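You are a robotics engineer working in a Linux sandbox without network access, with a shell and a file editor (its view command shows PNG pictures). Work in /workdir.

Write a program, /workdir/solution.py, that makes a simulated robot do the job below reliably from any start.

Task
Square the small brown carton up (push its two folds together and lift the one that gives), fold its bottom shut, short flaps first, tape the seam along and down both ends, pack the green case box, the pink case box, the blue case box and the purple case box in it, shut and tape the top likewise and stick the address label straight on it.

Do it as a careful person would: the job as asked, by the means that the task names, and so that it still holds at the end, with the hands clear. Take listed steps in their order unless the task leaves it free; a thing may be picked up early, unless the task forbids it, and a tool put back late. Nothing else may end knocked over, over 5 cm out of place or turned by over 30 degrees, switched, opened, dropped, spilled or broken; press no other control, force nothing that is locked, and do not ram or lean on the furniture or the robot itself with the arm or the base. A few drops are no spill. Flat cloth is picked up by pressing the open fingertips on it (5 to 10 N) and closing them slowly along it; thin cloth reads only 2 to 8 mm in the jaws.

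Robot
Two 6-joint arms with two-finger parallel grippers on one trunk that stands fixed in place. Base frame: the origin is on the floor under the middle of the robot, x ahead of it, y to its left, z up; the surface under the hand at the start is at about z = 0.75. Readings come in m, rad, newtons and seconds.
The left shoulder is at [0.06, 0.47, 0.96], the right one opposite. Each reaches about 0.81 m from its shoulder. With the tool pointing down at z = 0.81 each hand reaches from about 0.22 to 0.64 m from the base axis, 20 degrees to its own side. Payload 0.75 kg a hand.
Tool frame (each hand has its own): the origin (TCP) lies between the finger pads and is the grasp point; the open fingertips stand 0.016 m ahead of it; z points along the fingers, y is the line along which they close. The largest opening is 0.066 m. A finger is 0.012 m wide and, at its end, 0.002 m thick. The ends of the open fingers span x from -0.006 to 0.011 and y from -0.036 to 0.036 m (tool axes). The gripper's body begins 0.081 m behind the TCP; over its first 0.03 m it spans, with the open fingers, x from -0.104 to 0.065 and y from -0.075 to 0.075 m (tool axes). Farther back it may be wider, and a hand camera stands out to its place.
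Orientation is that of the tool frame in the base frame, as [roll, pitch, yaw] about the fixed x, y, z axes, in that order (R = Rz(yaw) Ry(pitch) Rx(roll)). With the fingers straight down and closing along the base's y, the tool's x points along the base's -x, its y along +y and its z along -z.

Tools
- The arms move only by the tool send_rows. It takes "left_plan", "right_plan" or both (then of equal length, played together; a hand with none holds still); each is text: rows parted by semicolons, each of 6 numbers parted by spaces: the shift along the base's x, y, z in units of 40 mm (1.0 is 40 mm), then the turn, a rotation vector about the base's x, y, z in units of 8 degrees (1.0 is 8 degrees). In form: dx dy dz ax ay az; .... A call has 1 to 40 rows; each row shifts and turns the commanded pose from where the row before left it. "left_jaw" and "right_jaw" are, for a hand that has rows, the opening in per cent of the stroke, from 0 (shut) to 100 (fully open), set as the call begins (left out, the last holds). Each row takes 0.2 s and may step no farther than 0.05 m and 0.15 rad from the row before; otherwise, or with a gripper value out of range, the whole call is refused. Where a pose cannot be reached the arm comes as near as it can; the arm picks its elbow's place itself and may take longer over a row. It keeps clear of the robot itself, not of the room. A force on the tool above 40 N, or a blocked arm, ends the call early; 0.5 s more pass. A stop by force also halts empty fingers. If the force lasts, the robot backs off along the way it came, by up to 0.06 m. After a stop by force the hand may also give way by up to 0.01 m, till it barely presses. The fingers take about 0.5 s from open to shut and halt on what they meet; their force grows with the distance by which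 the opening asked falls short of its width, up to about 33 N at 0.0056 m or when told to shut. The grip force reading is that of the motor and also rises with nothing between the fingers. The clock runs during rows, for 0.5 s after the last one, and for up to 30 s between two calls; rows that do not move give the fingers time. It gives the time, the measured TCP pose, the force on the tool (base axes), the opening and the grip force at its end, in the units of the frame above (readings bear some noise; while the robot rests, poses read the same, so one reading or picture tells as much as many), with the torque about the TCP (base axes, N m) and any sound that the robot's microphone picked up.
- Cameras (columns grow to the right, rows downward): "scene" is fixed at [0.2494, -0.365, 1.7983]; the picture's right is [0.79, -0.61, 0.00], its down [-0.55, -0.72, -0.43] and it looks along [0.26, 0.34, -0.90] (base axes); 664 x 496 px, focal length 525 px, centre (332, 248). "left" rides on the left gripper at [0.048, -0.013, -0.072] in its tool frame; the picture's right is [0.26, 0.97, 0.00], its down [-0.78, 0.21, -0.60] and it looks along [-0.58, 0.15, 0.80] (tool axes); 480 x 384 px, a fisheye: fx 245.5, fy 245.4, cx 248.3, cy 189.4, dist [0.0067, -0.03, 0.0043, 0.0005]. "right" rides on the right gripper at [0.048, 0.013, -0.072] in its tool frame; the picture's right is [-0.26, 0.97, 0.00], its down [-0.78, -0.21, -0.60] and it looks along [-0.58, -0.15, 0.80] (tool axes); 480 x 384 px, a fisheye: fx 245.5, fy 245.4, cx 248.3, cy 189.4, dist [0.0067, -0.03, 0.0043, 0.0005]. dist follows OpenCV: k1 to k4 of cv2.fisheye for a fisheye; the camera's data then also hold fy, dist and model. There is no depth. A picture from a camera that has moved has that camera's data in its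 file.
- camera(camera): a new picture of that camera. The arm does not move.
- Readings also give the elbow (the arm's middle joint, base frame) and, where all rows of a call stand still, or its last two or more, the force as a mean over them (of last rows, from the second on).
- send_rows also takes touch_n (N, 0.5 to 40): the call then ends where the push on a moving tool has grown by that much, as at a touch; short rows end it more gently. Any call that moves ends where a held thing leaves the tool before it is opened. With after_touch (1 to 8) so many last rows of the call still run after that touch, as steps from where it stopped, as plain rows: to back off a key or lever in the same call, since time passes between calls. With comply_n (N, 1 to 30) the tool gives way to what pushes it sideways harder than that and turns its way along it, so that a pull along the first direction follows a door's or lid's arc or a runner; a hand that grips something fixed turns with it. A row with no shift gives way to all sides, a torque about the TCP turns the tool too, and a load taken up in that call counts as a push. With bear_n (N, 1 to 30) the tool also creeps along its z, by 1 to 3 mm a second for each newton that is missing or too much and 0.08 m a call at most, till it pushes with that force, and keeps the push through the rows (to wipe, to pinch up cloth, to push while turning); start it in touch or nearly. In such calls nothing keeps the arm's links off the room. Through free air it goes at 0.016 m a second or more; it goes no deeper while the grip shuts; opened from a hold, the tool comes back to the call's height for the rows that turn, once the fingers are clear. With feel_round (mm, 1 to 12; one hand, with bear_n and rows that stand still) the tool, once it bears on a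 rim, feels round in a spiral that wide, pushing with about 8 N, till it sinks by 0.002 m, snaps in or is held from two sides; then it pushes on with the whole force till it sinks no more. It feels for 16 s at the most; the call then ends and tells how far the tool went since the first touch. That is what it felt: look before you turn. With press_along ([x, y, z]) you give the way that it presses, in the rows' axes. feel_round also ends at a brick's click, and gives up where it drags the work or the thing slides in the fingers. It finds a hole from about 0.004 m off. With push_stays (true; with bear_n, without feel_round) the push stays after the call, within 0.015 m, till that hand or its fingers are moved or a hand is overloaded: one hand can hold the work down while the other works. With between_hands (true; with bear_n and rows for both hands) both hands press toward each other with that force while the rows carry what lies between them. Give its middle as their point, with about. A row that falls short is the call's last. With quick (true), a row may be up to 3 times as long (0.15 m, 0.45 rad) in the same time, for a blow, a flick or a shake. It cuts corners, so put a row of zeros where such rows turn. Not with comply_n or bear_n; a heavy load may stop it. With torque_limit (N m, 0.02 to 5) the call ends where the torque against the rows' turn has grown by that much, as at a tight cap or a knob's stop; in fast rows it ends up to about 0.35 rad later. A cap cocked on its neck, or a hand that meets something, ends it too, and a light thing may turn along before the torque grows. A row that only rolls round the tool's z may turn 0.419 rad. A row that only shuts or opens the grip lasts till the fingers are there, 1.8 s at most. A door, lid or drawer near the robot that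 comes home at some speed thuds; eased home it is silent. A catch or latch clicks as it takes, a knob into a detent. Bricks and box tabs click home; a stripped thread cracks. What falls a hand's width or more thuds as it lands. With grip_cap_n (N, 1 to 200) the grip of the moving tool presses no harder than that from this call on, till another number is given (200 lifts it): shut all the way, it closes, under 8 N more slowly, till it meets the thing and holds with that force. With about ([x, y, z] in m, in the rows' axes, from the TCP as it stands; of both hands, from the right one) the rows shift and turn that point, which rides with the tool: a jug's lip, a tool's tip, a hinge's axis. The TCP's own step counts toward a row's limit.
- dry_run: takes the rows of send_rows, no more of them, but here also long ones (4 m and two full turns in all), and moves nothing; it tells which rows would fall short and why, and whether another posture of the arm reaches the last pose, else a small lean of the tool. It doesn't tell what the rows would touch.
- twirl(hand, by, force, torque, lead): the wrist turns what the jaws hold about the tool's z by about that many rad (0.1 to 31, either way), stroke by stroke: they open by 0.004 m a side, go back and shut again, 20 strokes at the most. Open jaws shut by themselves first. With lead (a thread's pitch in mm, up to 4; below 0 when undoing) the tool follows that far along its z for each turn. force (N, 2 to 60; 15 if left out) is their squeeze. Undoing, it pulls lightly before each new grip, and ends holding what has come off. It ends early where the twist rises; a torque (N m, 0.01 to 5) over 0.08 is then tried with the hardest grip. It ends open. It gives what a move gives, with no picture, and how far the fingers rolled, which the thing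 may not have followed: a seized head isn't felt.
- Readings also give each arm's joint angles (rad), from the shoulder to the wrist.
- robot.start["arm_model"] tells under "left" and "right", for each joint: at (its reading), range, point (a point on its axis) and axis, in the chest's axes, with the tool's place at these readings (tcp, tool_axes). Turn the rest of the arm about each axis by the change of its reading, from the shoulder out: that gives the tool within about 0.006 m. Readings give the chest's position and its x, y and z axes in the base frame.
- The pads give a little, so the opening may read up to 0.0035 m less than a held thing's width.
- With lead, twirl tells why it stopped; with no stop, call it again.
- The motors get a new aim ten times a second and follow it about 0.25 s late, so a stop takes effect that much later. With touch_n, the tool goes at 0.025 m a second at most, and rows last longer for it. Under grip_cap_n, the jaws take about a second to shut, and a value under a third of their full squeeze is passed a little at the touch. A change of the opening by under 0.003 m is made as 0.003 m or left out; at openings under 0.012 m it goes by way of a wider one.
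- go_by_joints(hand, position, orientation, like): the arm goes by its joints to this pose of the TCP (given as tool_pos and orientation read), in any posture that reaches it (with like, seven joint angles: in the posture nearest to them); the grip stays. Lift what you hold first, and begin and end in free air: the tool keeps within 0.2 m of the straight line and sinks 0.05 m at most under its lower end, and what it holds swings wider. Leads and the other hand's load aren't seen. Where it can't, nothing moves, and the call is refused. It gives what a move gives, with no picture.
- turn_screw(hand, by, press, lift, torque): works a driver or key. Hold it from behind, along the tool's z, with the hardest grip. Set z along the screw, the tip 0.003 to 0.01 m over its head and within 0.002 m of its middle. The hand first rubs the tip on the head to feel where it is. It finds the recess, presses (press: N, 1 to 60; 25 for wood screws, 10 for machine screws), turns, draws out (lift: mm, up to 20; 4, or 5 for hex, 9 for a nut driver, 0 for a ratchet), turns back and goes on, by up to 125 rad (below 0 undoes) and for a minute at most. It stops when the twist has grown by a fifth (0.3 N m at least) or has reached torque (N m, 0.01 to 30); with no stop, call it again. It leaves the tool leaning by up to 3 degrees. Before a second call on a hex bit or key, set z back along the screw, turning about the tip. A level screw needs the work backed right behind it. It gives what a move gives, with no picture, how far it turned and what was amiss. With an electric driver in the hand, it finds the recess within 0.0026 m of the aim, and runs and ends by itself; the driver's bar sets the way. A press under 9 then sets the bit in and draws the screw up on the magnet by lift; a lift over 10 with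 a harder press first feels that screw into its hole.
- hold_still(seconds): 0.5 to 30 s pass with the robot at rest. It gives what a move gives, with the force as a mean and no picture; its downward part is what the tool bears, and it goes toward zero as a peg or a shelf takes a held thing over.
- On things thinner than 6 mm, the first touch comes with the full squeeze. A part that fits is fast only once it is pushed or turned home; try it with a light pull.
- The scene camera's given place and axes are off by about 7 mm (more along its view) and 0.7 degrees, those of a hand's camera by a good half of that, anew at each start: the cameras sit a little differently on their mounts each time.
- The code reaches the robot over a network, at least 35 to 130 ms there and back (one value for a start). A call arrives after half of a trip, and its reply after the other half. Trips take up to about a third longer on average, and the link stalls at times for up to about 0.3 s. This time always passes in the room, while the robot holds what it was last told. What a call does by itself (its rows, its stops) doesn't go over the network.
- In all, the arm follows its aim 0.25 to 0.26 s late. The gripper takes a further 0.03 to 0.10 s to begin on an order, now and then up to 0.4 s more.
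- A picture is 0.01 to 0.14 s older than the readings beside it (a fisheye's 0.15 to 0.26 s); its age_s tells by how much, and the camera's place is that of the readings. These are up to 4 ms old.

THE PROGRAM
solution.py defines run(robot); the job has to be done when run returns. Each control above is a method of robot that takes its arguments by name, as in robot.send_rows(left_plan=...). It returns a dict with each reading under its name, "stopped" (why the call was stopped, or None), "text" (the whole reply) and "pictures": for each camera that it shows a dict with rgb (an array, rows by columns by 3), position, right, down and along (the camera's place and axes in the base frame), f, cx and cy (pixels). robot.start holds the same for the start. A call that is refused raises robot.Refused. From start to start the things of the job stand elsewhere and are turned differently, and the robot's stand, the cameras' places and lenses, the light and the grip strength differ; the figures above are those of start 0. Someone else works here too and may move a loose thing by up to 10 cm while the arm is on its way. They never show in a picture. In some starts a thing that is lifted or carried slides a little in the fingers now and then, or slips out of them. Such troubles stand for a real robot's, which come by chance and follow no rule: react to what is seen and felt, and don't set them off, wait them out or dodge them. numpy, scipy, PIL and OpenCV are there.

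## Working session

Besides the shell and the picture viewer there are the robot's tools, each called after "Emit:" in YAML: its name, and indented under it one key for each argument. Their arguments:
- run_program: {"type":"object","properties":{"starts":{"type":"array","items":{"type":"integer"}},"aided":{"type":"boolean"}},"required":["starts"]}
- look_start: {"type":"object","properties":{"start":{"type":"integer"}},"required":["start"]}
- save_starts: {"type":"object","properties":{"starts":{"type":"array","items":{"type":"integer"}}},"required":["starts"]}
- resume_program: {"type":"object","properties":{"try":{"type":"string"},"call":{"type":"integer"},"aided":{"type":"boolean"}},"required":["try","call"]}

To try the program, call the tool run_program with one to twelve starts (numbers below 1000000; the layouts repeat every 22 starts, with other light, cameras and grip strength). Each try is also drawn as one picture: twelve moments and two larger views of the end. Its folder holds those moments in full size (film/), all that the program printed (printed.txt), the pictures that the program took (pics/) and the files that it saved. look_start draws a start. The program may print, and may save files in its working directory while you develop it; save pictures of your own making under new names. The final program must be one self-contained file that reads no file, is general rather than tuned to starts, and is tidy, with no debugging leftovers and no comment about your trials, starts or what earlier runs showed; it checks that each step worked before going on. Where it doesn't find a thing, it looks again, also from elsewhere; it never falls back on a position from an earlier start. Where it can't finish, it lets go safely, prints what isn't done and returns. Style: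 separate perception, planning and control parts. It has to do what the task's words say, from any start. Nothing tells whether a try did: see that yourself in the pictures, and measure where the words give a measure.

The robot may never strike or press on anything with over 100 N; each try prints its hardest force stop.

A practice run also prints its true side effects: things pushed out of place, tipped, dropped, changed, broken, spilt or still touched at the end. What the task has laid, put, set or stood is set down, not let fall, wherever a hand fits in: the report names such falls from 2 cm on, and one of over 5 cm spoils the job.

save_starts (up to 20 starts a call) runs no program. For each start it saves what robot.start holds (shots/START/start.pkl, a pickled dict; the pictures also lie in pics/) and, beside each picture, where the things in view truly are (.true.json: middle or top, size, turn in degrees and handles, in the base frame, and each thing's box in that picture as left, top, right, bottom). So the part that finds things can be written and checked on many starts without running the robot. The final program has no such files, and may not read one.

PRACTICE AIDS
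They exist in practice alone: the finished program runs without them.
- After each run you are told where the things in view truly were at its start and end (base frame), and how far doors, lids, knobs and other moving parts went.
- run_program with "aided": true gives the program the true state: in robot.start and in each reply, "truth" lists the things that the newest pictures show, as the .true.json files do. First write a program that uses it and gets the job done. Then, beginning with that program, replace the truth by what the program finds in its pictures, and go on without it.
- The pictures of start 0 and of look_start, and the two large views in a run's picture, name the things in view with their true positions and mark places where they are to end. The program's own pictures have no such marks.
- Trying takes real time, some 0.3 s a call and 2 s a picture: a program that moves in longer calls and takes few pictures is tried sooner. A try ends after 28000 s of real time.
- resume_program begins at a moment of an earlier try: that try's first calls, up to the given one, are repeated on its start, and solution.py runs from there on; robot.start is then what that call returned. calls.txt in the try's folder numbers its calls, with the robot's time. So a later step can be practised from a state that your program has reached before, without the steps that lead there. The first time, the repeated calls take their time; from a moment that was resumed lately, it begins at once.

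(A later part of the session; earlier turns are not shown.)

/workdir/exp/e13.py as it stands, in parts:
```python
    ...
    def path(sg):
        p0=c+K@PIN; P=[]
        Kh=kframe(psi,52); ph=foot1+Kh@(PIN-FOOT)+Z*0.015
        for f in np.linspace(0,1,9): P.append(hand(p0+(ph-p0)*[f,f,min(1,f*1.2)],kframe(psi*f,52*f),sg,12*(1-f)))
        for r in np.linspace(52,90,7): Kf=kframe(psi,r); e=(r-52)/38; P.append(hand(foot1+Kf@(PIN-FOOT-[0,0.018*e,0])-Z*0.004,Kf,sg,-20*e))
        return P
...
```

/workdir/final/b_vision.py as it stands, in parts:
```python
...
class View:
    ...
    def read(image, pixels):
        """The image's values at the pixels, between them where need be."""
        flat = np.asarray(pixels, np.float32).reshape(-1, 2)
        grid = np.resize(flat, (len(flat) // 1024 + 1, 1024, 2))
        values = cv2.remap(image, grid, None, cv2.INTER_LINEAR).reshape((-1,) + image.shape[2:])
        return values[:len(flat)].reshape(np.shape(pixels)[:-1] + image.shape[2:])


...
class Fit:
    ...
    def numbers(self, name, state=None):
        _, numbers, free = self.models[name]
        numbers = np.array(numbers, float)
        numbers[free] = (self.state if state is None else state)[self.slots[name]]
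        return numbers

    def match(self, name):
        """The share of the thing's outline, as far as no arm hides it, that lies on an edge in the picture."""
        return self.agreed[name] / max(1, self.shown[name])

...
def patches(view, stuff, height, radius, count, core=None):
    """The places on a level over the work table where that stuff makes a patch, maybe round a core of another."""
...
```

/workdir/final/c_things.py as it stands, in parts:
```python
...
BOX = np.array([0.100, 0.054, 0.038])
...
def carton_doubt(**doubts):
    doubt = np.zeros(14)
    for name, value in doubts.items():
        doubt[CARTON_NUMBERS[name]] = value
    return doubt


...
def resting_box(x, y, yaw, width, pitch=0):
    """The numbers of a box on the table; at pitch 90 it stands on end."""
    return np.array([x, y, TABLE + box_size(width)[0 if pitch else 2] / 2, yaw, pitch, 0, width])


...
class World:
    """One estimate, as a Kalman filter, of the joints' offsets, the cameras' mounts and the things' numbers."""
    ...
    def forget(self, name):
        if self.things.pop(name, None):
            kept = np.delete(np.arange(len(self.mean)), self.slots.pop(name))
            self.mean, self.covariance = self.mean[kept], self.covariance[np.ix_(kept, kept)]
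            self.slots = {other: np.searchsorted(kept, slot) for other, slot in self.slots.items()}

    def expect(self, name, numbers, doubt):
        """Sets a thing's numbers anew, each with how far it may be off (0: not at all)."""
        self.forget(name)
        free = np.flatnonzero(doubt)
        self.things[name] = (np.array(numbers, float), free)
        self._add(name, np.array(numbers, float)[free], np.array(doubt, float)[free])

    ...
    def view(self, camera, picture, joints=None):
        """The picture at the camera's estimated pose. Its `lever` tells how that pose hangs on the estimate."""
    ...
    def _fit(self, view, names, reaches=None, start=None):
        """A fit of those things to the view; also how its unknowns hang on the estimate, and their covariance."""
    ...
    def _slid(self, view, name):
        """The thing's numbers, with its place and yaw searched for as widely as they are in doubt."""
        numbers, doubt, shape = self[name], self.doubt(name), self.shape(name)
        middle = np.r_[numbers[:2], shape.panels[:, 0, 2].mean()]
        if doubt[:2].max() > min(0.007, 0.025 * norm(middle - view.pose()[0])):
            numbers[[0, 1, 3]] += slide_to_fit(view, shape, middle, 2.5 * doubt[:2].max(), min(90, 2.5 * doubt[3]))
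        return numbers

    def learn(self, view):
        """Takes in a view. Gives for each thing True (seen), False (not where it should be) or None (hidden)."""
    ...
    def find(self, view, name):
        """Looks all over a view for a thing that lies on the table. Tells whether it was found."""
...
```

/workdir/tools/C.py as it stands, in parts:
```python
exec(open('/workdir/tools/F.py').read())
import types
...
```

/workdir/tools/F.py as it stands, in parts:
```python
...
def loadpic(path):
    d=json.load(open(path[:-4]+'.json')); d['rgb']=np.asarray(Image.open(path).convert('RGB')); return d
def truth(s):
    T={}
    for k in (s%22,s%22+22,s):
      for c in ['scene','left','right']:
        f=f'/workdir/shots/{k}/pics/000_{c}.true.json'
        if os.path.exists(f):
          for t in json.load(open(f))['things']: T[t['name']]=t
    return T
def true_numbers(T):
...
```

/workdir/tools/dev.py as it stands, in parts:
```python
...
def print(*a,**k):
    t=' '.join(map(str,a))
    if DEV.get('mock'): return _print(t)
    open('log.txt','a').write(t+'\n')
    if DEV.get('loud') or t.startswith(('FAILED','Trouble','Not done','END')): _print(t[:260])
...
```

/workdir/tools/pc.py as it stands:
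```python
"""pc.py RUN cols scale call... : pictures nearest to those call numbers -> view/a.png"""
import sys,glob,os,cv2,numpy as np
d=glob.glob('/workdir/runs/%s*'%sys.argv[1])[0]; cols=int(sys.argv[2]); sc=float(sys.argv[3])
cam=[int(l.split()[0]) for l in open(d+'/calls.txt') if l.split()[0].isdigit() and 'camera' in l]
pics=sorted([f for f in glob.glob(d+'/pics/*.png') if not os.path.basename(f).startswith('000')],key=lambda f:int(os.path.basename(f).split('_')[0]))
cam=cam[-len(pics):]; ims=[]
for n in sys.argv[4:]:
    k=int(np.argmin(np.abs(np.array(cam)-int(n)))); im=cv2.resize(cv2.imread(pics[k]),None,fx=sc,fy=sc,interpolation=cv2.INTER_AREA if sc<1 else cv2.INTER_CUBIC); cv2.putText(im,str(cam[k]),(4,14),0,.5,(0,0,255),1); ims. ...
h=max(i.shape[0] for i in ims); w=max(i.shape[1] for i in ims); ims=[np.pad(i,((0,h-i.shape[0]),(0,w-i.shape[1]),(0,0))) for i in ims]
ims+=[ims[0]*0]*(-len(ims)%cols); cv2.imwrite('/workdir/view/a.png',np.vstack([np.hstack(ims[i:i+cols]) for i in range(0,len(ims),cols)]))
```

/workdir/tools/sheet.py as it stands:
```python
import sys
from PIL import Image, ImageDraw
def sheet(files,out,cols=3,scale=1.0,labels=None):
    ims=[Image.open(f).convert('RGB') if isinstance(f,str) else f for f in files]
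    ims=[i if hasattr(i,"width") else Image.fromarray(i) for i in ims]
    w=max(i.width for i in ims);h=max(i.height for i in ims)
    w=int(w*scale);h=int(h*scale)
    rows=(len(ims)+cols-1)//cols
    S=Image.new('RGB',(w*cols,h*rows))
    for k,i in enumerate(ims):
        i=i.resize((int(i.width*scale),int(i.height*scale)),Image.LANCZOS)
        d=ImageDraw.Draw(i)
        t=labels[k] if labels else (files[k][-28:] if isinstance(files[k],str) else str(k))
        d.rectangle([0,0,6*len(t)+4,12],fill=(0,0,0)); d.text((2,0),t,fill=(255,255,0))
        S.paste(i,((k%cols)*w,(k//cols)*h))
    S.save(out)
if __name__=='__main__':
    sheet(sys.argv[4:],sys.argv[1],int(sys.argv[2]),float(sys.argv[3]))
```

View /workdir/runs/109_start47/film.png

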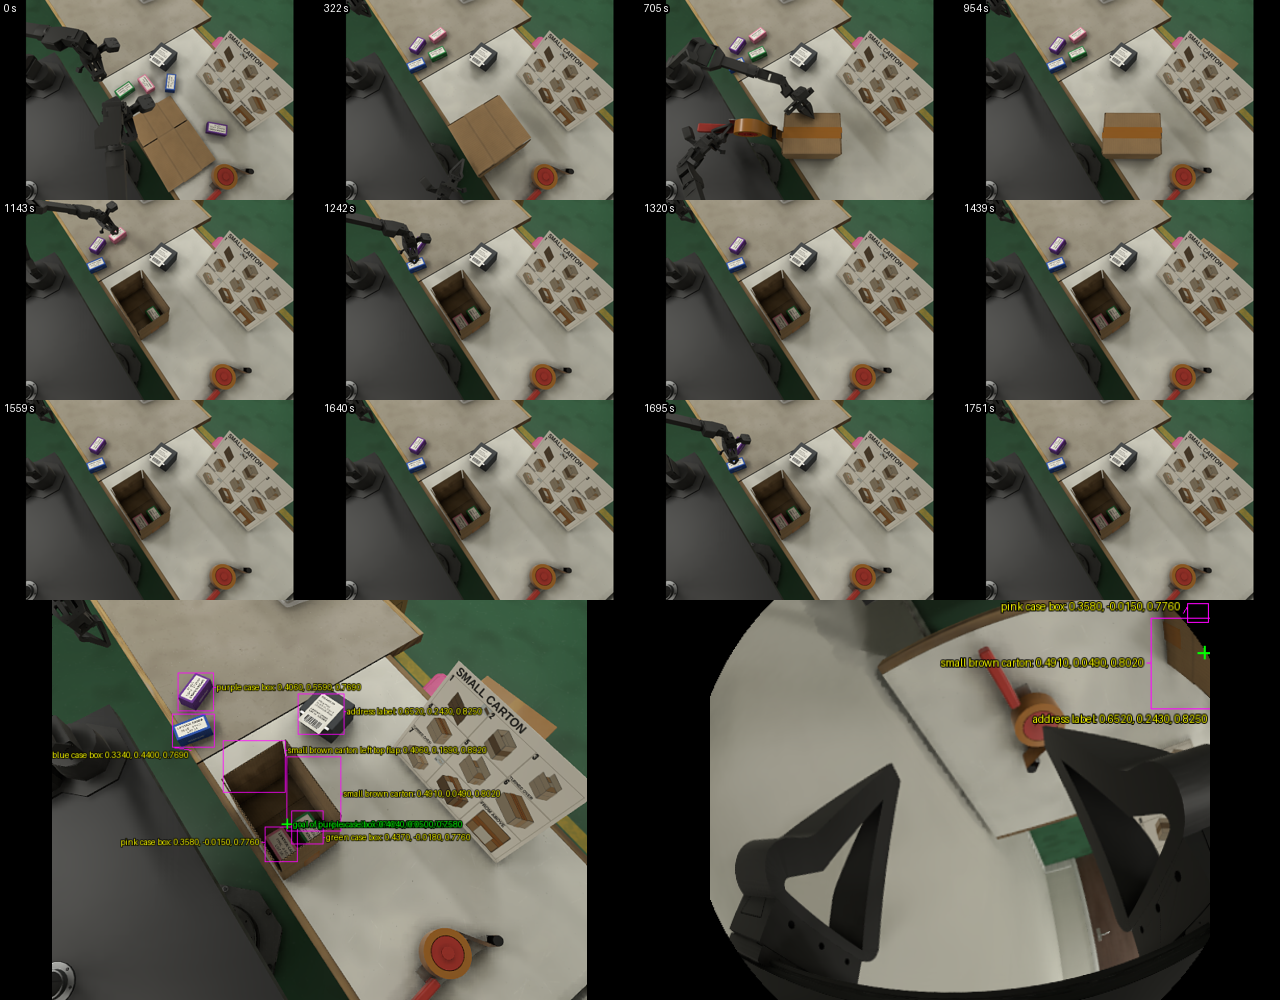

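```bash
cd /workdir; cat final/b_vision.py
```

```text
# ======================================================================================
# Perception: pictures, and edge models fitted to them
# ======================================================================================

# Hues as (log red/green, log blue/green) under white light.
HUES = {'card': (0.20, -0.275), 'tape': (0.40, -0.80), 'red': (0.95, -0.06), 'green': (-0.65, -0.39),
        'pink': (0.37, 0.21), 'blue': (-0.36, 0.64), 'purple': (0.40, 0.73)}


def ramp(x, low, high):
    return np.clip((x - low) / (high - low), 0, 1)


class View:
    """A picture with its lens and the camera's pose; `fix` (a turn and a shift) corrects that pose."""

    def __init__(self, picture, pose, white=None):
        self.rgb = np.asarray(picture['rgb'])
        self.given, self.fix = pose, np.zeros(6)
        self.focal = np.array([picture['f'], picture.get('fy', picture['f'])])
        self.middle = np.array([picture['cx'], picture['cy']]) - 0.5
        self.lens = np.array(picture['dist'], float) if picture.get('model') == 'fisheye' else None
        self.colour = cv2.GaussianBlur(self.rgb.astype(np.float32), (0, 0), 0.7) + 4
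        self.white, bright = self._white(white)
        self.hue = np.log(self.colour[..., ::2] / self.colour[..., 1:2]) - self.white
        self.light = self.colour.mean(2) / bright
        self.maps = {}

    def _white(self, white):
        """The hue of white (found among the lightest pixels unless it is given), and its brightness."""
        c = self.colour[::4, ::4].reshape(-1, 3)
        c = c[c.max(1) < 257]
        hue, dimmest = np.log(c[:, ::2] / c[:, 1:2]), c.min(1)
        if white is None:
            white = np.median(hue[dimmest >= np.percentile(dimmest, 94)], 0)
        grey = (np.linalg.norm(hue - white, axis=1) < 0.1) & (dimmest > 0.5 * np.percentile(dimmest, 97))
        return white, np.percentile(c[grey].mean(1), 75) if grey.sum() > 50 else 190.0

    def like(self, stuff):
        """For each pixel, from 0 to 1, how much it looks like that stuff."""
        if stuff not in self.maps:
            grey = 1 - ramp(np.linalg.norm(self.hue, axis=2), 0.16, 0.28)
            if stuff == 'dark':
                m = np.maximum(grey * (1 - ramp(self.light, 0.38, 0.50)), 1 - ramp(self.light, 0.10, 0.16))
            elif stuff == 'slate':
                m = grey * (1 - ramp(self.light, 0.55, 0.72))
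            elif stuff == 'white':
                m = grey * ramp(self.light, 0.60, 0.85)
            else:
                size = norm(HUES[stuff])
                a, b = unit(HUES[stuff])
                along = self.hue[..., 0] * a + self.hue[..., 1] * b
                across = np.abs(self.hue[..., 0] * b - self.hue[..., 1] * a) / np.maximum(along, 0.1)
                least = 0.62 if stuff == 'tape' else 0.45
                m = (ramp(along / size, least, least + 0.25) * (1 - ramp(across, 0.26, 0.42))
                     * ramp(self.light, 0.10, 0.18))
            self.maps[stuff] = m.astype(np.float32)
        return self.maps[stuff]

    def discount(self, mask):
        """Takes those pixels as telling nothing about card."""
        self.maps.update(card=self.like('card') * (1 - mask) + mask / 2, dark=np.maximum(self.like('dark'), mask))

    def pose(self, fix=None):
        fix = self.fix if fix is None else fix
        return self.given[0] + fix[3:], turn(fix[:3]) @ self.given[1]

    def _bend(self, angle):
        k, a2 = self.lens, angle * angle
        return 1 + a2 * (k[0] + a2 * (k[1] + a2 * (k[2] + a2 * k[3])))

    def project(self, points, fix=None):
        place, axes = self.pose(fix)
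        P = (np.asarray(points, float) - place) @ axes
        if self.lens is None:
            return P[..., :2] / np.maximum(P[..., 2:], 1e-6) * self.focal + self.middle
        r = np.maximum(np.hypot(P[..., 0], P[..., 1]), 1e-9)
        angle = np.minimum(np.arctan2(r, P[..., 2]), 1.7)
        return P[..., :2] * (angle * self._bend(angle) / r)[..., None] * self.focal + self.middle

    def rays(self, pixels, fix=None):
        m = (np.asarray(pixels, float) - self.middle) / self.focal
        r = np.maximum(np.hypot(m[..., 0], m[..., 1]), 1e-9)
        angle = np.arctan(r) if self.lens is None else r
        if self.lens is not None:
            for _ in range(8):
                angle = np.minimum(r / self._bend(angle), 1.7)
        d = np.concatenate([m * (np.sin(angle) / r)[..., None], np.cos(angle)[..., None]], -1)
        return d @ self.pose(fix)[1].T

    def on_level(self, pixels, height):
        place, d = self.pose()[0], self.rays(pixels)
        return place + d * ((height - place[2]) / np.minimum(d[..., 2], -1e-3))[..., None]

    def shows(self, pixels, margin=4):
        rows, columns = self.light.shape
        inside = ((pixels > margin) & (pixels < [columns - 1 - margin, rows - 1 - margin])).all(-1)
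        if self.lens is None:
            return inside
        return inside & (np.linalg.norm(pixels - self.middle, axis=-1) < 0.98 * self.focal[0])

    @staticmethod
    def read(image, pixels):
        """The image's values at the pixels, between them where need be."""
        flat = np.asarray(pixels, np.float32).reshape(-1, 2)
        grid = np.resize(flat, (len(flat) // 1024 + 1, 1024, 2))
        values = cv2.remap(image, grid, None, cv2.INTER_LINEAR).reshape((-1,) + image.shape[2:])
        return values[:len(flat)].reshape(np.shape(pixels)[:-1] + image.shape[2:])


class Shape:
    """Flat panels, each a corner and two sides at right angles, with its stuff and thickness."""

    def __init__(self, panels, stuff, thick):
        self.panels, self.stuff, self.thick = np.asarray(panels, float), list(stuff), np.asarray(thick, float)
        normals = np.cross(self.panels[:, 1], self.panels[:, 2])
        self.normals = normals / np.linalg.norm(normals, axis=1, keepdims=True)

    @classmethod
    def joined(cls, shapes):
        return cls(np.concatenate([s.panels for s in shapes]), sum((s.stuff for s in shapes), []),
                   np.concatenate([s.thick for s in shapes]))

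    @classmethod
    def block(cls, middle, size, stuff='', axes=np.eye(3)):
        sides = axes.T * np.array(size)[:, None]
        corner = np.array(middle) - sides.sum(0) / 2
        return cls([(corner + sides[k] * end, sides[k - 1], sides[k - 2]) for k in range(3) for end in (0, 1)],
                   [stuff] * 6, [0] * 6)

    @classmethod
    def drum(cls, middle, radius, height, stuff, sides=14):
        """A cylinder about z, as a prism whose ends are each a fan of strips."""
        panels, half, radius = [], math.pi / sides * radius, radius * 0.993
        for k in range(sides):
            out, round_ = rz(360 * k / sides)[:, :2].T
            corner = np.array(middle) + out * radius - round_ * half - Z * height / 2
            panels.append((corner, 2 * half * round_, height * Z))
            if k < sides / 2:
                panels += [(corner + end * height * Z, 2 * half * round_, -2 * radius * out) for end in (0, 1)]
        return cls(panels, [stuff] * len(panels), [0] * len(panels))

    def placed(self, place, axes):
        panels = self.panels @ axes.T
        panels[:, 0] += place
        return Shape(panels, self.stuff, self.thick)

    def points(self, panel, where):
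        p = self.panels[panel]
        return p[:, 0] + p[:, 1] * where[:, :1] + p[:, 2] * where[:, 1:]

    def cast(self, origin, rays):
        """For each ray the distance to the first panel that it meets, and which that is (-1: none)."""
        corner = self.panels[:, 0] - origin
        slope = rays @ self.normals.T
        far = (corner * self.normals).sum(1) / np.where(np.abs(slope) < 1e-9, 1e-9, slope)
        hit = far > 0
        for side in (self.panels[:, 1], self.panels[:, 2]):
            share = (far * (rays @ side.T) - (corner * side).sum(1)) / (side * side).sum(1)
            hit &= (share >= 0) & (share <= 1)
        far = np.where(hit, far, np.inf)
        return far.min(1), np.where(hit.any(1), far.argmin(1), -1)

    def distance(self, points):
        """How far each point is from the nearest panel."""
        corner, square = self.panels[:, 0], 0.0
        for side in (self.panels[:, 1], self.panels[:, 2]):
            length = np.linalg.norm(side, axis=1)
            along = (points @ side.T - (corner * side).sum(1)) / length
            square = square + (along - np.clip(along, 0, length)) ** 2
        square = square + (points @ self.normals.T - (corner * self.normals).sum(1)) ** 2
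        return (np.sqrt(square) - self.thick / 2).min(-1)

    def rims(self, spacing):
        """Points along the panels' edges: panel, place on it, and the edge's direction there."""
        lengths = np.linalg.norm(self.panels[:, 1:], axis=2).ravel()
        counts = np.maximum(1, np.round(lengths / spacing)).astype(int)
        side = np.repeat(np.arange(len(counts)), counts)
        share = (np.arange(len(side)) - np.repeat(np.cumsum(counts) - counts, counts) + 0.5) / counts[side]
        side, share, end = np.tile(side, 2), np.tile(share, 2), np.repeat([0.0, 1.0], len(side))
        where = np.where(side[:, None] % 2, np.column_stack([end, share]), np.column_stack([share, end]))
        return side // 2, where, self.panels[side // 2, 1 + side % 2] / lengths[side, None]


class Edges:
    """The edges of a shape that a view should show, with the stuff on either side of them."""

    def __init__(self, view, shape, fix, spacing=0.008):
        place = view.pose(fix)[0]
        panel, where, along = shape.rims(spacing)
        points = shape.points(panel, where)
        far = np.linalg.norm(points - place, axis=1)
        keep = np.flatnonzero(view.shows(view.project(points, fix)))
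        keep = keep[shape.cast(place, (points[keep] - place) / far[keep, None])[0] > far[keep] - 0.002]
        keep = keep[np.unique(np.round(points[keep] * 2000), axis=0, return_index=True)[1]]
        panel, where, points = panel[keep], where[keep], points[keep]
        pixels = view.project(points, fix)
        tangent = view.project(points + 0.001 * along[keep], fix) - pixels
        across = tangent[:, ::-1] * [1, -1] / np.maximum(np.linalg.norm(tangent, axis=1, keepdims=True), 1e-9)
        rays = [view.rays(pixels + s * across, fix) for s in (-0.7, 0.7)]
        (far_a, a), (far_b, b) = [shape.cast(place, r) for r in rays]
        stuff = np.array(shape.stuff + [''])
        bent = np.abs((shape.normals[a] * shape.normals[b]).sum(1)) < 0.85
        apart = np.abs(np.minimum(far_a, 9) - np.minimum(far_b, 9)) > 0.015
        differ = stuff[a] != stuff[b]
        broad = [stuff[shape.cast(place, view.rays(pixels + s * across, fix))[1]] == stuff[side] for s, side in ((-3, a), (3, b))]
        keep = (differ | ((a != b) & (bent | apart))) & broad[0] & broad[1]
        outward = (rays[1] - rays[0]) * ((b < 0) * 1.0 - (a < 0))[:, None]
        lift = np.sign((outward * shape.normals[panel]).sum(1)) * shape.thick[panel] / 2
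        self.view, self.panel, self.where, self.across = view, panel[keep], where[keep], across[keep]
        self.lift, self.sides, self.outline = lift[keep], (stuff[a][keep], stuff[b][keep]), differ[keep]

    def points(self, shape, first=0, chosen=slice(None)):
        """The edge points on that shape, whose panels are counted from `first` on."""
        panel = self.panel[chosen] - first
        return shape.points(panel, self.where[chosen]) + shape.normals[panel] * self.lift[chosen, None]

    def search(self, pixels, reach):
        """Across each edge: how far off the picture's edge is, how clear it is, and whether an arm hides it."""
        view, steps = self.view, np.arange(-reach - 3, reach + 4)
        spots = pixels[:, None] + steps[None, :, None] * self.across[:, None]
        colour = np.log(view.read(view.colour, spots) + 10)
        change = np.linalg.norm(colour[:, 4:-2] - colour[:, 2:-4], axis=2)
        before, after = slice(1, -5), slice(5, -1)
        agrees = np.zeros(change.shape)
        for stuff in (set(self.sides[0]) | set(self.sides[1])) - {''}:
            like = view.read(view.like(stuff), spots)
            a, b = (self.sides[0] == stuff)[:, None], (self.sides[1] == stuff)[:, None]
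            step = (like[:, before] - like[:, after]) * (a * 1.0 - b)
            agrees = np.maximum(agrees, np.where(a & b, like[:, before] * like[:, after], step))
        dark = view.read(view.like('dark'), spots)
        a, b = [~np.isin(side, ('dark', 'slate'))[:, None] for side in self.sides]
        hidden = np.maximum(dark[:, before] * a, dark[:, after] * b)
        score = agrees * (1 - hidden) * change / (change + 0.15) * np.exp(-0.4 * (steps[3:-3] / reach) ** 2)
        row, best = np.arange(len(score)), score.argmax(1)
        for _ in range(3):
            best = np.clip(best, 1, score.shape[1] - 2)
            left, peak, right = [change[row, best + k] for k in (-1, 0, 1)]
            off = best - reach + np.clip(0.5 * (right - left) / np.maximum(2 * peak - left - right, 1e-6), -0.6, 0.6)
            best = best + np.argmax([left, peak, right], 0) - 1
        return off, ramp(score.max(1), 0.12, 0.35), hidden[:, reach] > 0.5


class Fit:
    """The numbers of some models and a view's fix, fitted to the edges in that view.

    `models` maps names to (build, numbers, indices of the free numbers). The unknowns are the fix and then each
    model's free numbers; `mean` and `covariance` tell what is known of them before, and `state` starts there."""

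    def __init__(self, view, models, mean, covariance, reaches, start=None):
        self.view, self.models, self.mean, self.prior = view, models, mean, np.linalg.inv(covariance)
        self.state, self.nudge = (mean if start is None else start).copy(), 0.02 * np.sqrt(np.diag(covariance))
        ends = 6 + np.cumsum([len(free) for _, _, free in models.values()])
        self.slots = {name: np.arange(end - len(models[name][2]), end) for name, end in zip(models, ends)}
        self.covariance, self.agreed, self.shown = covariance, dict.fromkeys(models, 0), dict.fromkeys(models, 0)
        self.merit = 0
        for reach in reaches:
            self._improve(reach)

    def numbers(self, name, state=None):
        _, numbers, free = self.models[name]
        numbers = np.array(numbers, float)
        numbers[free] = (self.state if state is None else state)[self.slots[name]]
        return numbers

    def match(self, name):
        """The share of the thing's outline, as far as no arm hides it, that lies on an edge in the picture."""
        return self.agreed[name] / max(1, self.shown[name])

    def _improve(self, reach):
        view, fix = self.view, self.state[:6]
        shapes = {name: build(self.numbers(name)) for name, (build, _, _) in self.models.items()}
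        whole = Shape.joined(list(shapes.values()))
        edges = Edges(view, whole, fix)
        if not len(edges.panel):
            return
        points = edges.points(whole)
        pixels = view.project(points, fix)
        off, clear, hidden = edges.search(pixels, reach)
        slope, nudges, own, first = np.zeros((len(off), len(self.state))), np.diag(self.nudge), {}, 0
        for j in range(6):
            slope[:, j] = ((view.project(points, fix + nudges[j, :6]) - pixels) * edges.across).sum(1)
        for name, shape in shapes.items():
            mine = own[name] = (edges.panel >= first) & (edges.panel < first + len(shape.panels))
            for j in self.slots[name] if mine.any() else ():
                moved = edges.points(self.models[name][0](self.numbers(name, self.state + nudges[j])), first, mine)
                slope[mine, j] = ((view.project(moved, fix) - pixels[mine]) * edges.across[mine]).sum(1)
            first += len(shape.panels)
        slope /= self.nudge
        step, left = np.zeros(len(self.state)), off
        for width in np.array([0.6, 0.4, 0.28, 0.2, 0.2]) * max(reach, 4):
            weight = clear * np.where(edges.outline, 1, 0.35) / (1 + (left / width) ** 2) ** 2 / max(1.5, width) ** 2
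            self.covariance = np.linalg.inv(slope.T @ (slope * weight[:, None]) + self.prior)
            step = self.covariance @ (slope.T @ (weight * off) + self.prior @ (self.mean - self.state))
            left = off - slope @ step
        self.state += step
        good = (np.abs(left) < 1.6) & (clear > 0.3)
        for name, mine in own.items():
            self.agreed[name] = int((good & mine & edges.outline).sum())
            self.shown[name] = int(((good | ~hidden) & mine & edges.outline).sum())
        self.merit = good.sum() - (~good & ~hidden) @ np.where(edges.outline, 5, 3)


def patches(view, stuff, height, radius, count, core=None):
    """The places on a level over the work table where that stuff makes a patch, maybe round a core of another."""
    cell = 0.005
    grid = np.stack(np.broadcast_arrays(*np.ix_(np.arange(0.1, 0.9, cell), np.arange(-0.9, 0.7, cell)), height), -1)
    pixels = view.project(grid)
    usable = view.shows(pixels) & (grid[..., 0] > 0.25)

    def spread(what, share):
        return cv2.GaussianBlur(view.read(view.like(what), pixels) * usable, (0, 0), share * radius / cell)

    score = spread(stuff, 0.55) - spread(stuff, 1.3)
    score *= (spread(core, 0.2) if core else 1) * (np.abs(grid[..., 0] - 0.53) < 0.25)
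    found = []
    while len(found) < count and score.max() > 0.02:
        found.append(grid.reshape(-1, 3)[score.argmax()])
        score[np.linalg.norm(grid - found[-1], axis=2) < radius] = 0
    return found


def table_rim(view):
    """The pixels of the wooden rim along the table's front, which has the card's hue."""
    xs, ys, tried = np.arange(0.15, 0.40, 0.002), np.arange(-0.7, 0.5, 0.01), []
    for slope in np.arange(-0.04, 0.041, 0.005):
        pixels = view.project(np.stack(np.broadcast_arrays(xs[:, None] + slope * ys, ys, TABLE), -1))
        usable = view.shows(pixels) * (1 - view.read(view.like('dark'), pixels))
        share = (view.read(view.like('card'), pixels) * usable).sum(1) / np.maximum(usable.sum(1), 25)
        rise = share[4:] - share[:-4]
        outer = rise[:-25].argmax()
        inner = outer + 5 + rise[outer + 5:outer + 25].argmin()
        tried.append((rise[outer] - rise[inner], slope, xs[outer + 2], xs[inner + 2]))
    _, slope, outer, inner = max(tried)
    x, y, _ = view.on_level(np.indices(view.light.shape)[::-1].transpose(1, 2, 0), TABLE).transpose(2, 0, 1)
    return cv2.dilate(((x - slope * y > outer) & (x - slope * y < inner)).astype(np.float32), np.ones((3, 3)))


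def slide_to_fit(view, shape, middle, shift, swing):
    """The level shift and the turn about `middle` that lay the shape's outline best on the picture."""
    edges, stuff = Edges(view, shape, view.fix, 0.014), shape.stuff[0]
    way = ((edges.sides[0] == stuff) & (edges.sides[1] == '')) * 1.0 - ((edges.sides[1] == stuff) & (edges.sides[0] == ''))
    if np.count_nonzero(way) < 6:
        return np.zeros(3)
    points = edges.points(shape)[way != 0]
    distance = norm(middle - view.pose()[0])
    step = min(0.008, max(0.03 * distance, shift / 12))
    blur = 0.6 * step * view.focal[0] / distance
    image = cv2.GaussianBlur(view.like(stuff), (0, 0), blur)
    pixels, far = view.project(points), np.linalg.norm(points - view.pose()[0], axis=1, keepdims=True)
    out = (view.rays(pixels + 1.2 * blur * (edges.across * way[:, None])[way != 0]) - view.rays(pixels)) * far
    line = np.arange(-round(shift / step), round(shift / step) + 1) * step
    shifts = np.array([(a, b, 0) for a in line for b in line if math.hypot(a, b) <= shift + step / 2])
    turns = round(math.radians(swing) * np.linalg.norm((points - middle)[:, :2], axis=1).max() / step / 1.4)
    best, result = -1.0, np.zeros(3)
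    for angle in np.arange(-turns, turns + 1) * swing / max(turns, 1):
        inner, outer = [view.read(image, view.project(middle + (points - middle + s * out) @ rz(angle).T + shifts[:, None]))
                        for s in (-1, 1)]
        score = (inner - outer).mean(1) - 0.15 * np.linalg.norm(shifts, axis=1)
        if score.max() > best:
            best, result = score.max(), np.array([*shifts[score.argmax()][:2], angle])
    return result
```

```bash
cd /workdir; cat > /tmp/t47.py <<'E'
exec(open('/workdir/tools/F.py').read())
d='/workdir/runs/109_start47/pics/'
fs=sorted(glob.glob(d+'*_scene.png'))
N=true_numbers(truth(3))
w=World()
for n in ('feeder','gun'):
    if n in N: w.expect(n,N[n],[.001,.001,0,.5,0,0])
w.expect('purple',resting_box(.406,.559,-151,.054),[.001,.001,0,.5,0,0])
w.expect('carton',[.404,.05,0,-1,0,0,0,0,0,0,90,90,90,90],carton_doubt(place=.001,yaw=.5,shear=2,upper=2))
for _ in range(2): print(w.learn(w.view('scene',loadpic(fs[-1]))))
w.fallen.add('blue')
for f in fs[-32::3]:
    v=w.view('scene',loadpic(f)); w.forget('blue'); w.learn(v)
    doubt=[0.016,0.016,0.005,40,0,0]; o=[]
    for side in ((0, BOX[1], 0), (0, BOX[2], 0), (180, BOX[1], 90)):
        for at in patches(v,'blue',resting_box(0,0,*side)[2],.06,1):
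            t=copy.deepcopy(w); t.expect('blue',resting_box(*at[:2],*side),doubt); fit=t._fit(v,['blue'],(10,6,4,3),{'blue':t._slid(v,'blue')})[0]
            o.append('%s m%.2f a%d'%(np.round(fit.numbers('blue')[:4],3),fit.match('blue'),fit.agreed['blue']))
    print(os.path.basename(f),w.find(v,'blue') and w['blue'][4:],' | '.join(o))
E
python3 /tmp/t47.py; python3 tools/pc.py 109_start47 4 0.66 905 908 911 914 917 920 923 890
```

```text
{'feeder': True, 'purple': True, 'carton': True}
{'feeder': True, 'purple': True, 'carton': True}
635_scene.png [0.    0.    0.038] [ 0.334  0.439  0.77  -7.601] m1.00 a35 | [ 0.334  0.433  0.778 -6.144] m1.00 a38 | [  0.315   0.401   0.8   230.716] m0.38 a12
656_scene.png [0.    0.    0.054] [ 0.335  0.439  0.77  -7.731] m0.96 a27 | [ 0.334  0.431  0.778 -7.052] m0.89 a25 | [  0.312   0.392   0.8   204.935] m0.44 a12
687_scene.png [0.    0.    0.054] [ 0.334  0.44   0.77  -9.853] m1.00 a39 | [ 0.333  0.432  0.778 -9.519] m0.98 a40 | [  0.314   0.4     0.8   219.13 ] m0.43 a12
718_scene.png [0.    0.    0.038] [ 0.334  0.441  0.77  -9.756] m0.97 a38 | [ 0.333  0.434  0.778 -9.579] m0.97 a39 | [  0.314   0.401   0.8   221.967] m0.41 a11
749_scene.png [0.    0.    0.038] [ 0.334  0.441  0.77  -9.847] m0.97 a38 | [ 0.333  0.434  0.778 -9.467] m1.00 a40 | [  0.313   0.402   0.8   217.684] m0.36 a10
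780_scene.png [0.    0.    0.038] [ 0.334  0.442  0.77  -9.996] m0.97 a38 | [ 0.333  0.434  0.778 -9.779] m1.00 a40 | [  0.312   0.396   0.8   212.65 ] m0.39 a11
813_scene.png [0.    0.    0.054] [ 0.334  0.443  0.77  -9.999] m0.97 a39 | [ 0.333  0.436  0.778 -9.651] m0.93 a40 | [  0.313   0.403   0.8   220.002] m0.36 a10
846_scene.png [0.    0.    0.054] [  0.334   0.439   0.77  -10.184] m0.98 a40 | [ 0.333  0.431  0.778 -9.922] m0.93 a40 | [  0.312   0.397   0.8   215.615] m0.38 a11
879_scene.png [0.    0.    0.054] [  0.334   0.439   0.77  -10.226] m0.98 a41 | [  0.333   0.432   0.778 -10.105] m0.95 a40 | [  0.313   0.4     0.8   220.472] m0.38 a11
912_scene.png [0.    0.    0.038] [  0.334   0.44    0.77  -10.088] m1.00 a46 | [  0.333   0.435   0.778 -11.102] m1.00 a51 | [  0.312   0.397   0.8   216.418] m0.35 a12
945_scene.png [0.    0.    0.038] [  0.334   0.442   0.77  -10.437] m1.00 a46 | [  0.333   0.436   0.778 -12.07 ] m1.00 a50 | [  0.313   0.401   0.8   223.166] m0.39 a14
```

```bash
cd /workdir; cat final/d_planning.py; sed -n 1,200p final/a_geometry.py
```

```text
# ======================================================================================
# Planning: hand poses, and ways that keep clear of the room
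# ======================================================================================

TIP = 0.016
WIDE = 0.066
REACH = 0.588
FURNITURE = Shape.joined([Shape.block((-0.13, 0, 0.73), (0.60, 1.6, 0.20)), Shape.block((-0.35, 0, 1.3), (0.2, 0.2, 1.0)),
                          Shape.block((0.90, -0.2, 0.88), (0.24, 1.0, 0.27))])
GUN_BALLS = np.array([[*GUN_ROLL + rz(a) @ X * 0.03, 0.033] for a in range(0, 360, 60)]
                     + [[x, 0.034, 0, 0.018] for x in np.arange(-0.28, -0.16, 0.025)]
                     + [[x, y, z, 0.014] for x, y in ((0, 0), (-0.012, 0.02), (-0.04, 0.015)) for z in (-0.015, 0.015)])


class NoRoom(Trouble):
    """No way was found for a move."""


def box_balls(width):
    return np.array([[x, *side * (box_size(width)[1:] - BOX[2]) * [0.7, 0.5], 0.022] for x in (-0.033, 0, 0.033) for side in (-1, 1)])


def hand_balls(hand, opening):
    """The hand as balls (x, y, z, radius) in the tool's frame."""
    balls = [(x, y, -0.085, 0.016) for x in (-0.01, 0.01) for y in np.linspace(-0.06, 0.06, 7)]
    balls += [(0, 0, z, 0.036) for z in (-0.125, -0.16, -0.20)]
    balls += [(0.047, -0.013 * SIDE[hand], -0.083, 0.019), (-0.05, 0, -0.118, 0.02)]
    balls += [(-0.085, y, -0.122, 0.026) for y in (-0.008, 0.008)]
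    for back in (0.002, 0.011, 0.022, 0.035, 0.050, 0.068):
        radius = 0.001 + 0.19 * back
        balls += [(x * (0.006 + 0.285 * back - radius), y * (opening / 2 + radius), TIP - back, radius)
                  for x in (-1, 1) for y in (-1, 1)]
    return np.array(balls)


def hand_gap(hand, pose, shape, opening, behind=0.01):
    """How near the hand, from so far behind its grasp point on, comes to a shape."""
    balls = hand_balls(hand, opening)
    balls = placed_balls(balls[balls[:, 2] < -behind], pose)
    return (shape.distance(balls[:, :3]) - balls[:, 3]).min()


def placed_balls(balls, pose):
    return np.column_stack([pose[0] + balls[:, :3] @ pose[1].T, balls[:, 3]])


def arm_balls(hand, q, balls):
    """The hand's balls at these joint angles, and seven more along the forearm and the upper arm."""
    pose, points, _ = chain(hand, q)
    base, elbow, wrist = points[1:4]
    links = [[*elbow + (wrist - elbow) * share, 0.032] for share in (0.82, 0.62, 0.42, 0.2)]
    links += [[*base + (elbow - base) * share, 0.05] for share in (1.0, 0.7, 0.4)]
    return np.vstack([placed_balls(balls, pose), links])


def gaps(balls, others):
    """How far each ball is from the nearest of the others."""
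    return (cdist(balls[:, :3], others[:, :3]) - others[:, 3]).min(1) - balls[:, 3]


class Room:
    """What an arm, with these balls for its hand and load, has to keep clear of. `wall` is the least y that is free.
    `top` is the direction in the tool's frame of the load's upper side, which may not be turned down."""

    def __init__(self, hand, balls, shapes, wall, other_arm=None, top=None):
        self.hand, self.balls, self.wall, self.other_arm, self.top = hand, balls, wall, other_arm, top
        self.shape = Shape.joined([FURNITURE, *shapes])

    def clearance(self, q):
        if self.top is not None and fk(self.hand, q)[1][2] @ self.top < -0.2:
            return -1.0
        balls = arm_balls(self.hand, q, self.balls)
        least = (self.shape.distance(balls[:, :3]) - balls[:, 3]).min()
        outer = balls[:len(self.balls)][np.hypot(self.balls[:, 0], self.balls[:, 1]) > 0.045]
        least = min(least, gaps(outer, balls[-7:]).min() + 0.015, (balls[:, 1:3] - balls[:, 3:] - [self.wall, TABLE]).min())
        if self.other_arm is not None:
            least = min(least, gaps(balls, self.other_arm).min() - 0.008)
        return least


def clear_options(hand, make, options, shapes, opening, least=0.004, behind=0.01):
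    """Those options at whose poses the hand keeps clear of the shapes, one for each pose; tight ones cost more."""
    kept = []
    for cost, *arguments in options:
        gap = min(hand_gap(hand, pose[:2], shape, opening, behind) for pose, shape in zip(make(*arguments), shapes))
        if gap >= least:
            kept.append((cost + max(0, 1 - (gap - least) / 0.01), *arguments))
    return kept


def with_tip(tip, axes, across=0.0):
    """The pose that has its fingertip there; `across` picks a point off the middle, along the tool's y."""
    return np.array(tip) - axes @ [0, across, TIP], axes


def tip_of(pose):
    return pose[0] + pose[1][:, 2] * TIP


def pointing(way, pitch, roll=0):
    """Axes of a hand that points along a level direction, pitched down; unrolled, its jaws close level."""
    return frame(way * cos(pitch) - Z * sin(pitch), np.cross(Z, way)) @ rz(roll)


def between(a, b, share):
    return a[0] + (b[0] - a[0]) * share, turn(rotvec(b[1] @ a[1].T) * share) @ a[1]


def nearest(hand, pose, q):
    """The joint angles for a pose that lie nearest to q, or None."""
    return min(ik(hand, pose[:2]), key=lambda found: np.abs(found - q).sum(), default=None)


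def strain(hand, q):
    """From 0 up: how near joint angles come to their limits, to a straight wrist and to full reach."""
    to_limit = min((q - JOINT_MIN).min(), (JOINT_MAX - q).min())
    return (max(0, 1 - to_limit / 0.3) ** 2 + max(0, 1 - abs(q[4]) / 0.4) ** 2
            + max(0, (stretch(hand, fk(hand, q)) - 0.54) / 0.06) ** 2)


def postures(hand, poses):
    """Every run of joint angles that follows the poses without a jump."""
    dense = [poses[0][:2]]
    for a, b in zip(poses, poses[1:]):
        count = math.ceil(max(norm(b[0] - a[0]) / 0.04, norm(rotvec(b[1] @ a[1].T)) / 0.25, 1e-3))
        dense += [between(a, b, (k + 1) / count) for k in range(count)]
    for first in ik(hand, dense[0]):
        run = [first]
        for pose in dense[1:]:
            q = nearest(hand, pose, run[-1])
            if q is None or np.abs(q - run[-1]).max() > 0.9 or stretch(hand, pose) > REACH:
                break
            run.append(q)
        else:
            yield run


def choose(room, make, options, now, least=0.004, roomy=0.02, laziness=0.06):
    """Each option is a cost and the arguments from which `make` makes poses. Gives the arguments of the
    best one that the arm can follow in the clear, the joint angles with which it begins, and its whole cost."""
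    hand = room.hand
    runs = [(cost + 2 * max(strain(hand, q) for q in run) + laziness * np.abs(run[0] - now).sum(), run, arguments)
            for cost, *arguments in options for run in postures(hand, make(*arguments))]
    best, result = np.inf, None
    for cost, run, arguments in sorted(runs, key=lambda r: r[0]):
        if cost >= best:
            break
        clearance = min(room.clearance(q) for q in run)
        cost += 2 * max(0, 1 - (clearance - least) / roomy) ** 2
        if clearance >= least and cost < best:
            best, result = cost, (arguments, run[0], cost)
    if result is None:
        raise NoRoom(f'the {hand} hand has no room for the next move')
    return result


def free_way(room, start, goal, margin=0.025):
    """Joint angles to pass on the way from start to goal. Near either end less than the margin will do."""
    hand, rng = room.hand, np.random.default_rng(0)
    ends = [(fk(hand, q), min(margin, room.clearance(q))) for q in (start, goal)]

    def clear(a, b):
        count = math.ceil(max((np.abs(b - a) * [6, 6, 5, 2, 2, 1.5]).max() / 0.2, 1))
        for q in np.linspace(a, b, count + 1)[rng.permutation(count + 1)]:
            at = fk(hand, q)[0]
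            if room.clearance(q) < min([margin] + [c + 0.2 * norm(at - pose[0]) for pose, c in ends]) - 0.002:
                return False
        return True

    stops = [start, goal]
    for (pose, _), q in zip(ends, (start, goal)):
        for back, up in ((0, 0.025), (0, 0.07), (0.06, 0), (0.05, 0.14), (0.12, 0.04)):
            stops.append(nearest(hand, shifted(pose, Z * up - pose[1][:, 2] * back), q))
    stops = stops[:2] + [q for q in stops[2:] if q is not None and stretch(hand, fk(hand, q)) < REACH]
    for extra in (0, 25, 60):
        for _ in range(extra):
            q = start + (goal - start) * rng.random() + rng.normal(size=6) * [0.35, 0.35, 0.35, 0.3, 0.4, 0.3]
            q = np.clip(q - [0, 0.25, 0.1, 0, 0, 0], JOINT_MIN + 0.1, JOINT_MAX - 0.1)
            if room.clearance(q) > margin and stretch(hand, fk(hand, q)) < 0.58:
                stops.append(q)
        length = cdist(stops, stops, 'minkowski', w=[4, 4, 3, 1, 1, 0.4])
        queue, done = [(length[0, 1], 0.0, (0,))], set()
        while queue:
            _, gone, way = heapq.heappop(queue)
            if way[-1] in done or (len(way) > 1 and not clear(stops[way[-2]], stops[way[-1]])):
                continue
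            if way[-1] == 1:
                return [stops[i] for i in way[1:]]
            done.add(way[-1])
            for i in set(range(len(stops))) - done:
                further = gone + length[way[-1], i] + 0.1
                heapq.heappush(queue, (further + length[i, 1], further, way + (i,)))
    raise NoRoom(f'the {hand} arm finds no free way')


def looking(hand, target, distance, bearing, elevation, roll=0):
    """The pose from which the hand's camera sees the target clear of the fingers, from that bearing."""
    sight = unit([-0.33, 0.09 * SIDE[hand], 0.94])
    towards = pointing(-rz(bearing) @ X, elevation, roll)
    axes = towards @ frame(sight, Y).T
    return target - towards[:, 2] * distance - axes @ [0.048, -0.013 * SIDE[hand], -0.072], axes


"""Squares up a flat carton, tapes its bottom, packs four boxes, tapes its top and labels it.

Parts: geometry and the arm's model; perception (edge models fitted to pictures);
planning (hand poses and free ways); control (moves, presses); the steps of the job.
Lengths are in metres, angles in degrees unless they are joint angles or rotation vectors.
"""
import collections
import contextlib
import copy
import functools
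import heapq
import itertools
import math
import re

import cv2
import numpy as np
from scipy.linalg import block_diag
from scipy.spatial.distance import cdist
from scipy.spatial.transform import Rotation

# ======================================================================================
# Geometry
# ======================================================================================

X, Y, Z = np.eye(3)
TABLE = 0.75
HANDS = ('left', 'right')
SIDE = {'left': 1, 'right': -1}
OTHER = {'left': 'right', 'right': 'left'}


class Trouble(Exception):
    """A step could not be done."""


def sin(a):
    return math.sin(math.radians(a))


def cos(a):
    return math.cos(math.radians(a))


def norm(v):
    return float(np.linalg.norm(v))


def unit(v):
    return np.asarray(v, float) / norm(v)


def level(v):
    return unit([v[0], v[1], 0.0])


def heading(v):
    return math.degrees(math.atan2(v[1], v[0]))


def wrap(a, period=360.0):
    return (a + period / 2) % period - period / 2


def rx(a):
    return np.array([[1, 0, 0], [0, cos(a), -sin(a)], [0, sin(a), cos(a)]])


def ry(a):
    return np.array([[cos(a), 0, sin(a)], [0, 1, 0], [-sin(a), 0, cos(a)]])


def rz(a):
    return np.array([[cos(a), -sin(a), 0], [sin(a), cos(a), 0], [0, 0, 1]])


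def turn(vector):
    return cv2.Rodrigues(np.asarray(vector, float))[0]


def rotvec(R):
    return Rotation.from_matrix(R).as_rotvec()


def frame(z, y):
    """Axes with the given z, and y as near to the given one as can be."""
    z = unit(z)
    y = unit(y - z * np.dot(y, z))
    return np.column_stack([np.cross(y, z), y, z])


def shifted(pose, by):
    return (pose[0] + by, *pose[1:])


def compose(outer, inner):
    return outer[0] + outer[1] @ inner[0], outer[1] @ inner[1]


def inverse(pose):
    return -pose[1].T @ pose[0], pose[1].T


# ---- The arms: six joints each, the last three meeting in the wrist ---------------------

UPPER_ARM = np.array([0.06, 0.0, 0.30])
FOREARM = 0.30
WRIST_TO_TCP = 0.20
LINK_TO_TOOL = np.array([[0, 0, 1], [0, 1, 0], [-1, 0, 0.0]])
JOINT_MIN = np.array([-3.054, -1.815, 0.035, -3.054, -1.832, -3.054])
JOINT_MAX = np.array([3.054, 1.221, 3.106, 3.054, 2.199, 3.054])


def shoulder(hand):
    return np.array([0.06, 0.47 * SIDE[hand], 0.96])


def chain(hand, q):
    """The tool's pose, and a point on each joint's axis with that axis."""
    way = -SIDE[hand]
    a = np.degrees(q)
    R1 = rz(way * a[0])
    elbow = shoulder(hand) + R1 @ ry(a[1]) @ UPPER_ARM
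    R3 = R1 @ ry(a[1] + a[2] - 90)
    wrist = elbow + R3[:, 0] * FOREARM
    R4 = R3 @ rx(way * a[3])
    R6 = R4 @ ry(a[4]) @ rx(way * a[5])
    points = np.array([shoulder(hand), shoulder(hand), elbow, wrist, wrist, wrist])
    axes = np.array([way * Z, R1[:, 1], R1[:, 1], way * R3[:, 0], R4[:, 1], way * R6[:, 0]])
    return (wrist + R6[:, 0] * WRIST_TO_TCP, R6 @ LINK_TO_TOOL), points, axes


def fk(hand, q):
    return chain(hand, q)[0]


def stretch(hand, pose):
    """How far the wrist is from the shoulder."""
    return norm(pose[0] - WRIST_TO_TCP * pose[1][:, 2] - shoulder(hand))


def ik(hand, pose):
    """All joint angles within range that give the pose, elbow up."""
    p, R = pose
    way = -SIDE[hand]
    w = p - WRIST_TO_TCP * R[:, 2] - shoulder(hand)
    out, far, upper = math.hypot(w[0], w[1]), norm(w), norm(UPPER_ARM)
    if not 0.05 < far < upper + FOREARM:
        return []
    rise = math.atan2(w[2], out) + math.acos((upper ** 2 + far ** 2 - FOREARM ** 2) / (2 * upper * far))
    q2 = math.pi / 2 - rise - math.atan2(UPPER_ARM[0], UPPER_ARM[2])
    dip = math.atan2(upper * math.sin(rise) - w[2], out - upper * math.cos(rise))
    M = (rz(heading(w)) @ ry(math.degrees(dip))).T @ R @ LINK_TO_TOOL.T
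    found = []
    for g in (1, -1):
        q = np.array([way * math.radians(heading(w)), q2, dip + math.pi / 2 - q2,
                      way * math.atan2(g * M[1, 0], -g * M[2, 0]),
                      g * math.acos(np.clip(M[0, 0], -1, 1)),
                      way * math.atan2(g * M[0, 1], g * M[0, 2])])
        if (q >= JOINT_MIN).all() and (q <= JOINT_MAX).all():
            found.append(q)
    return found
```

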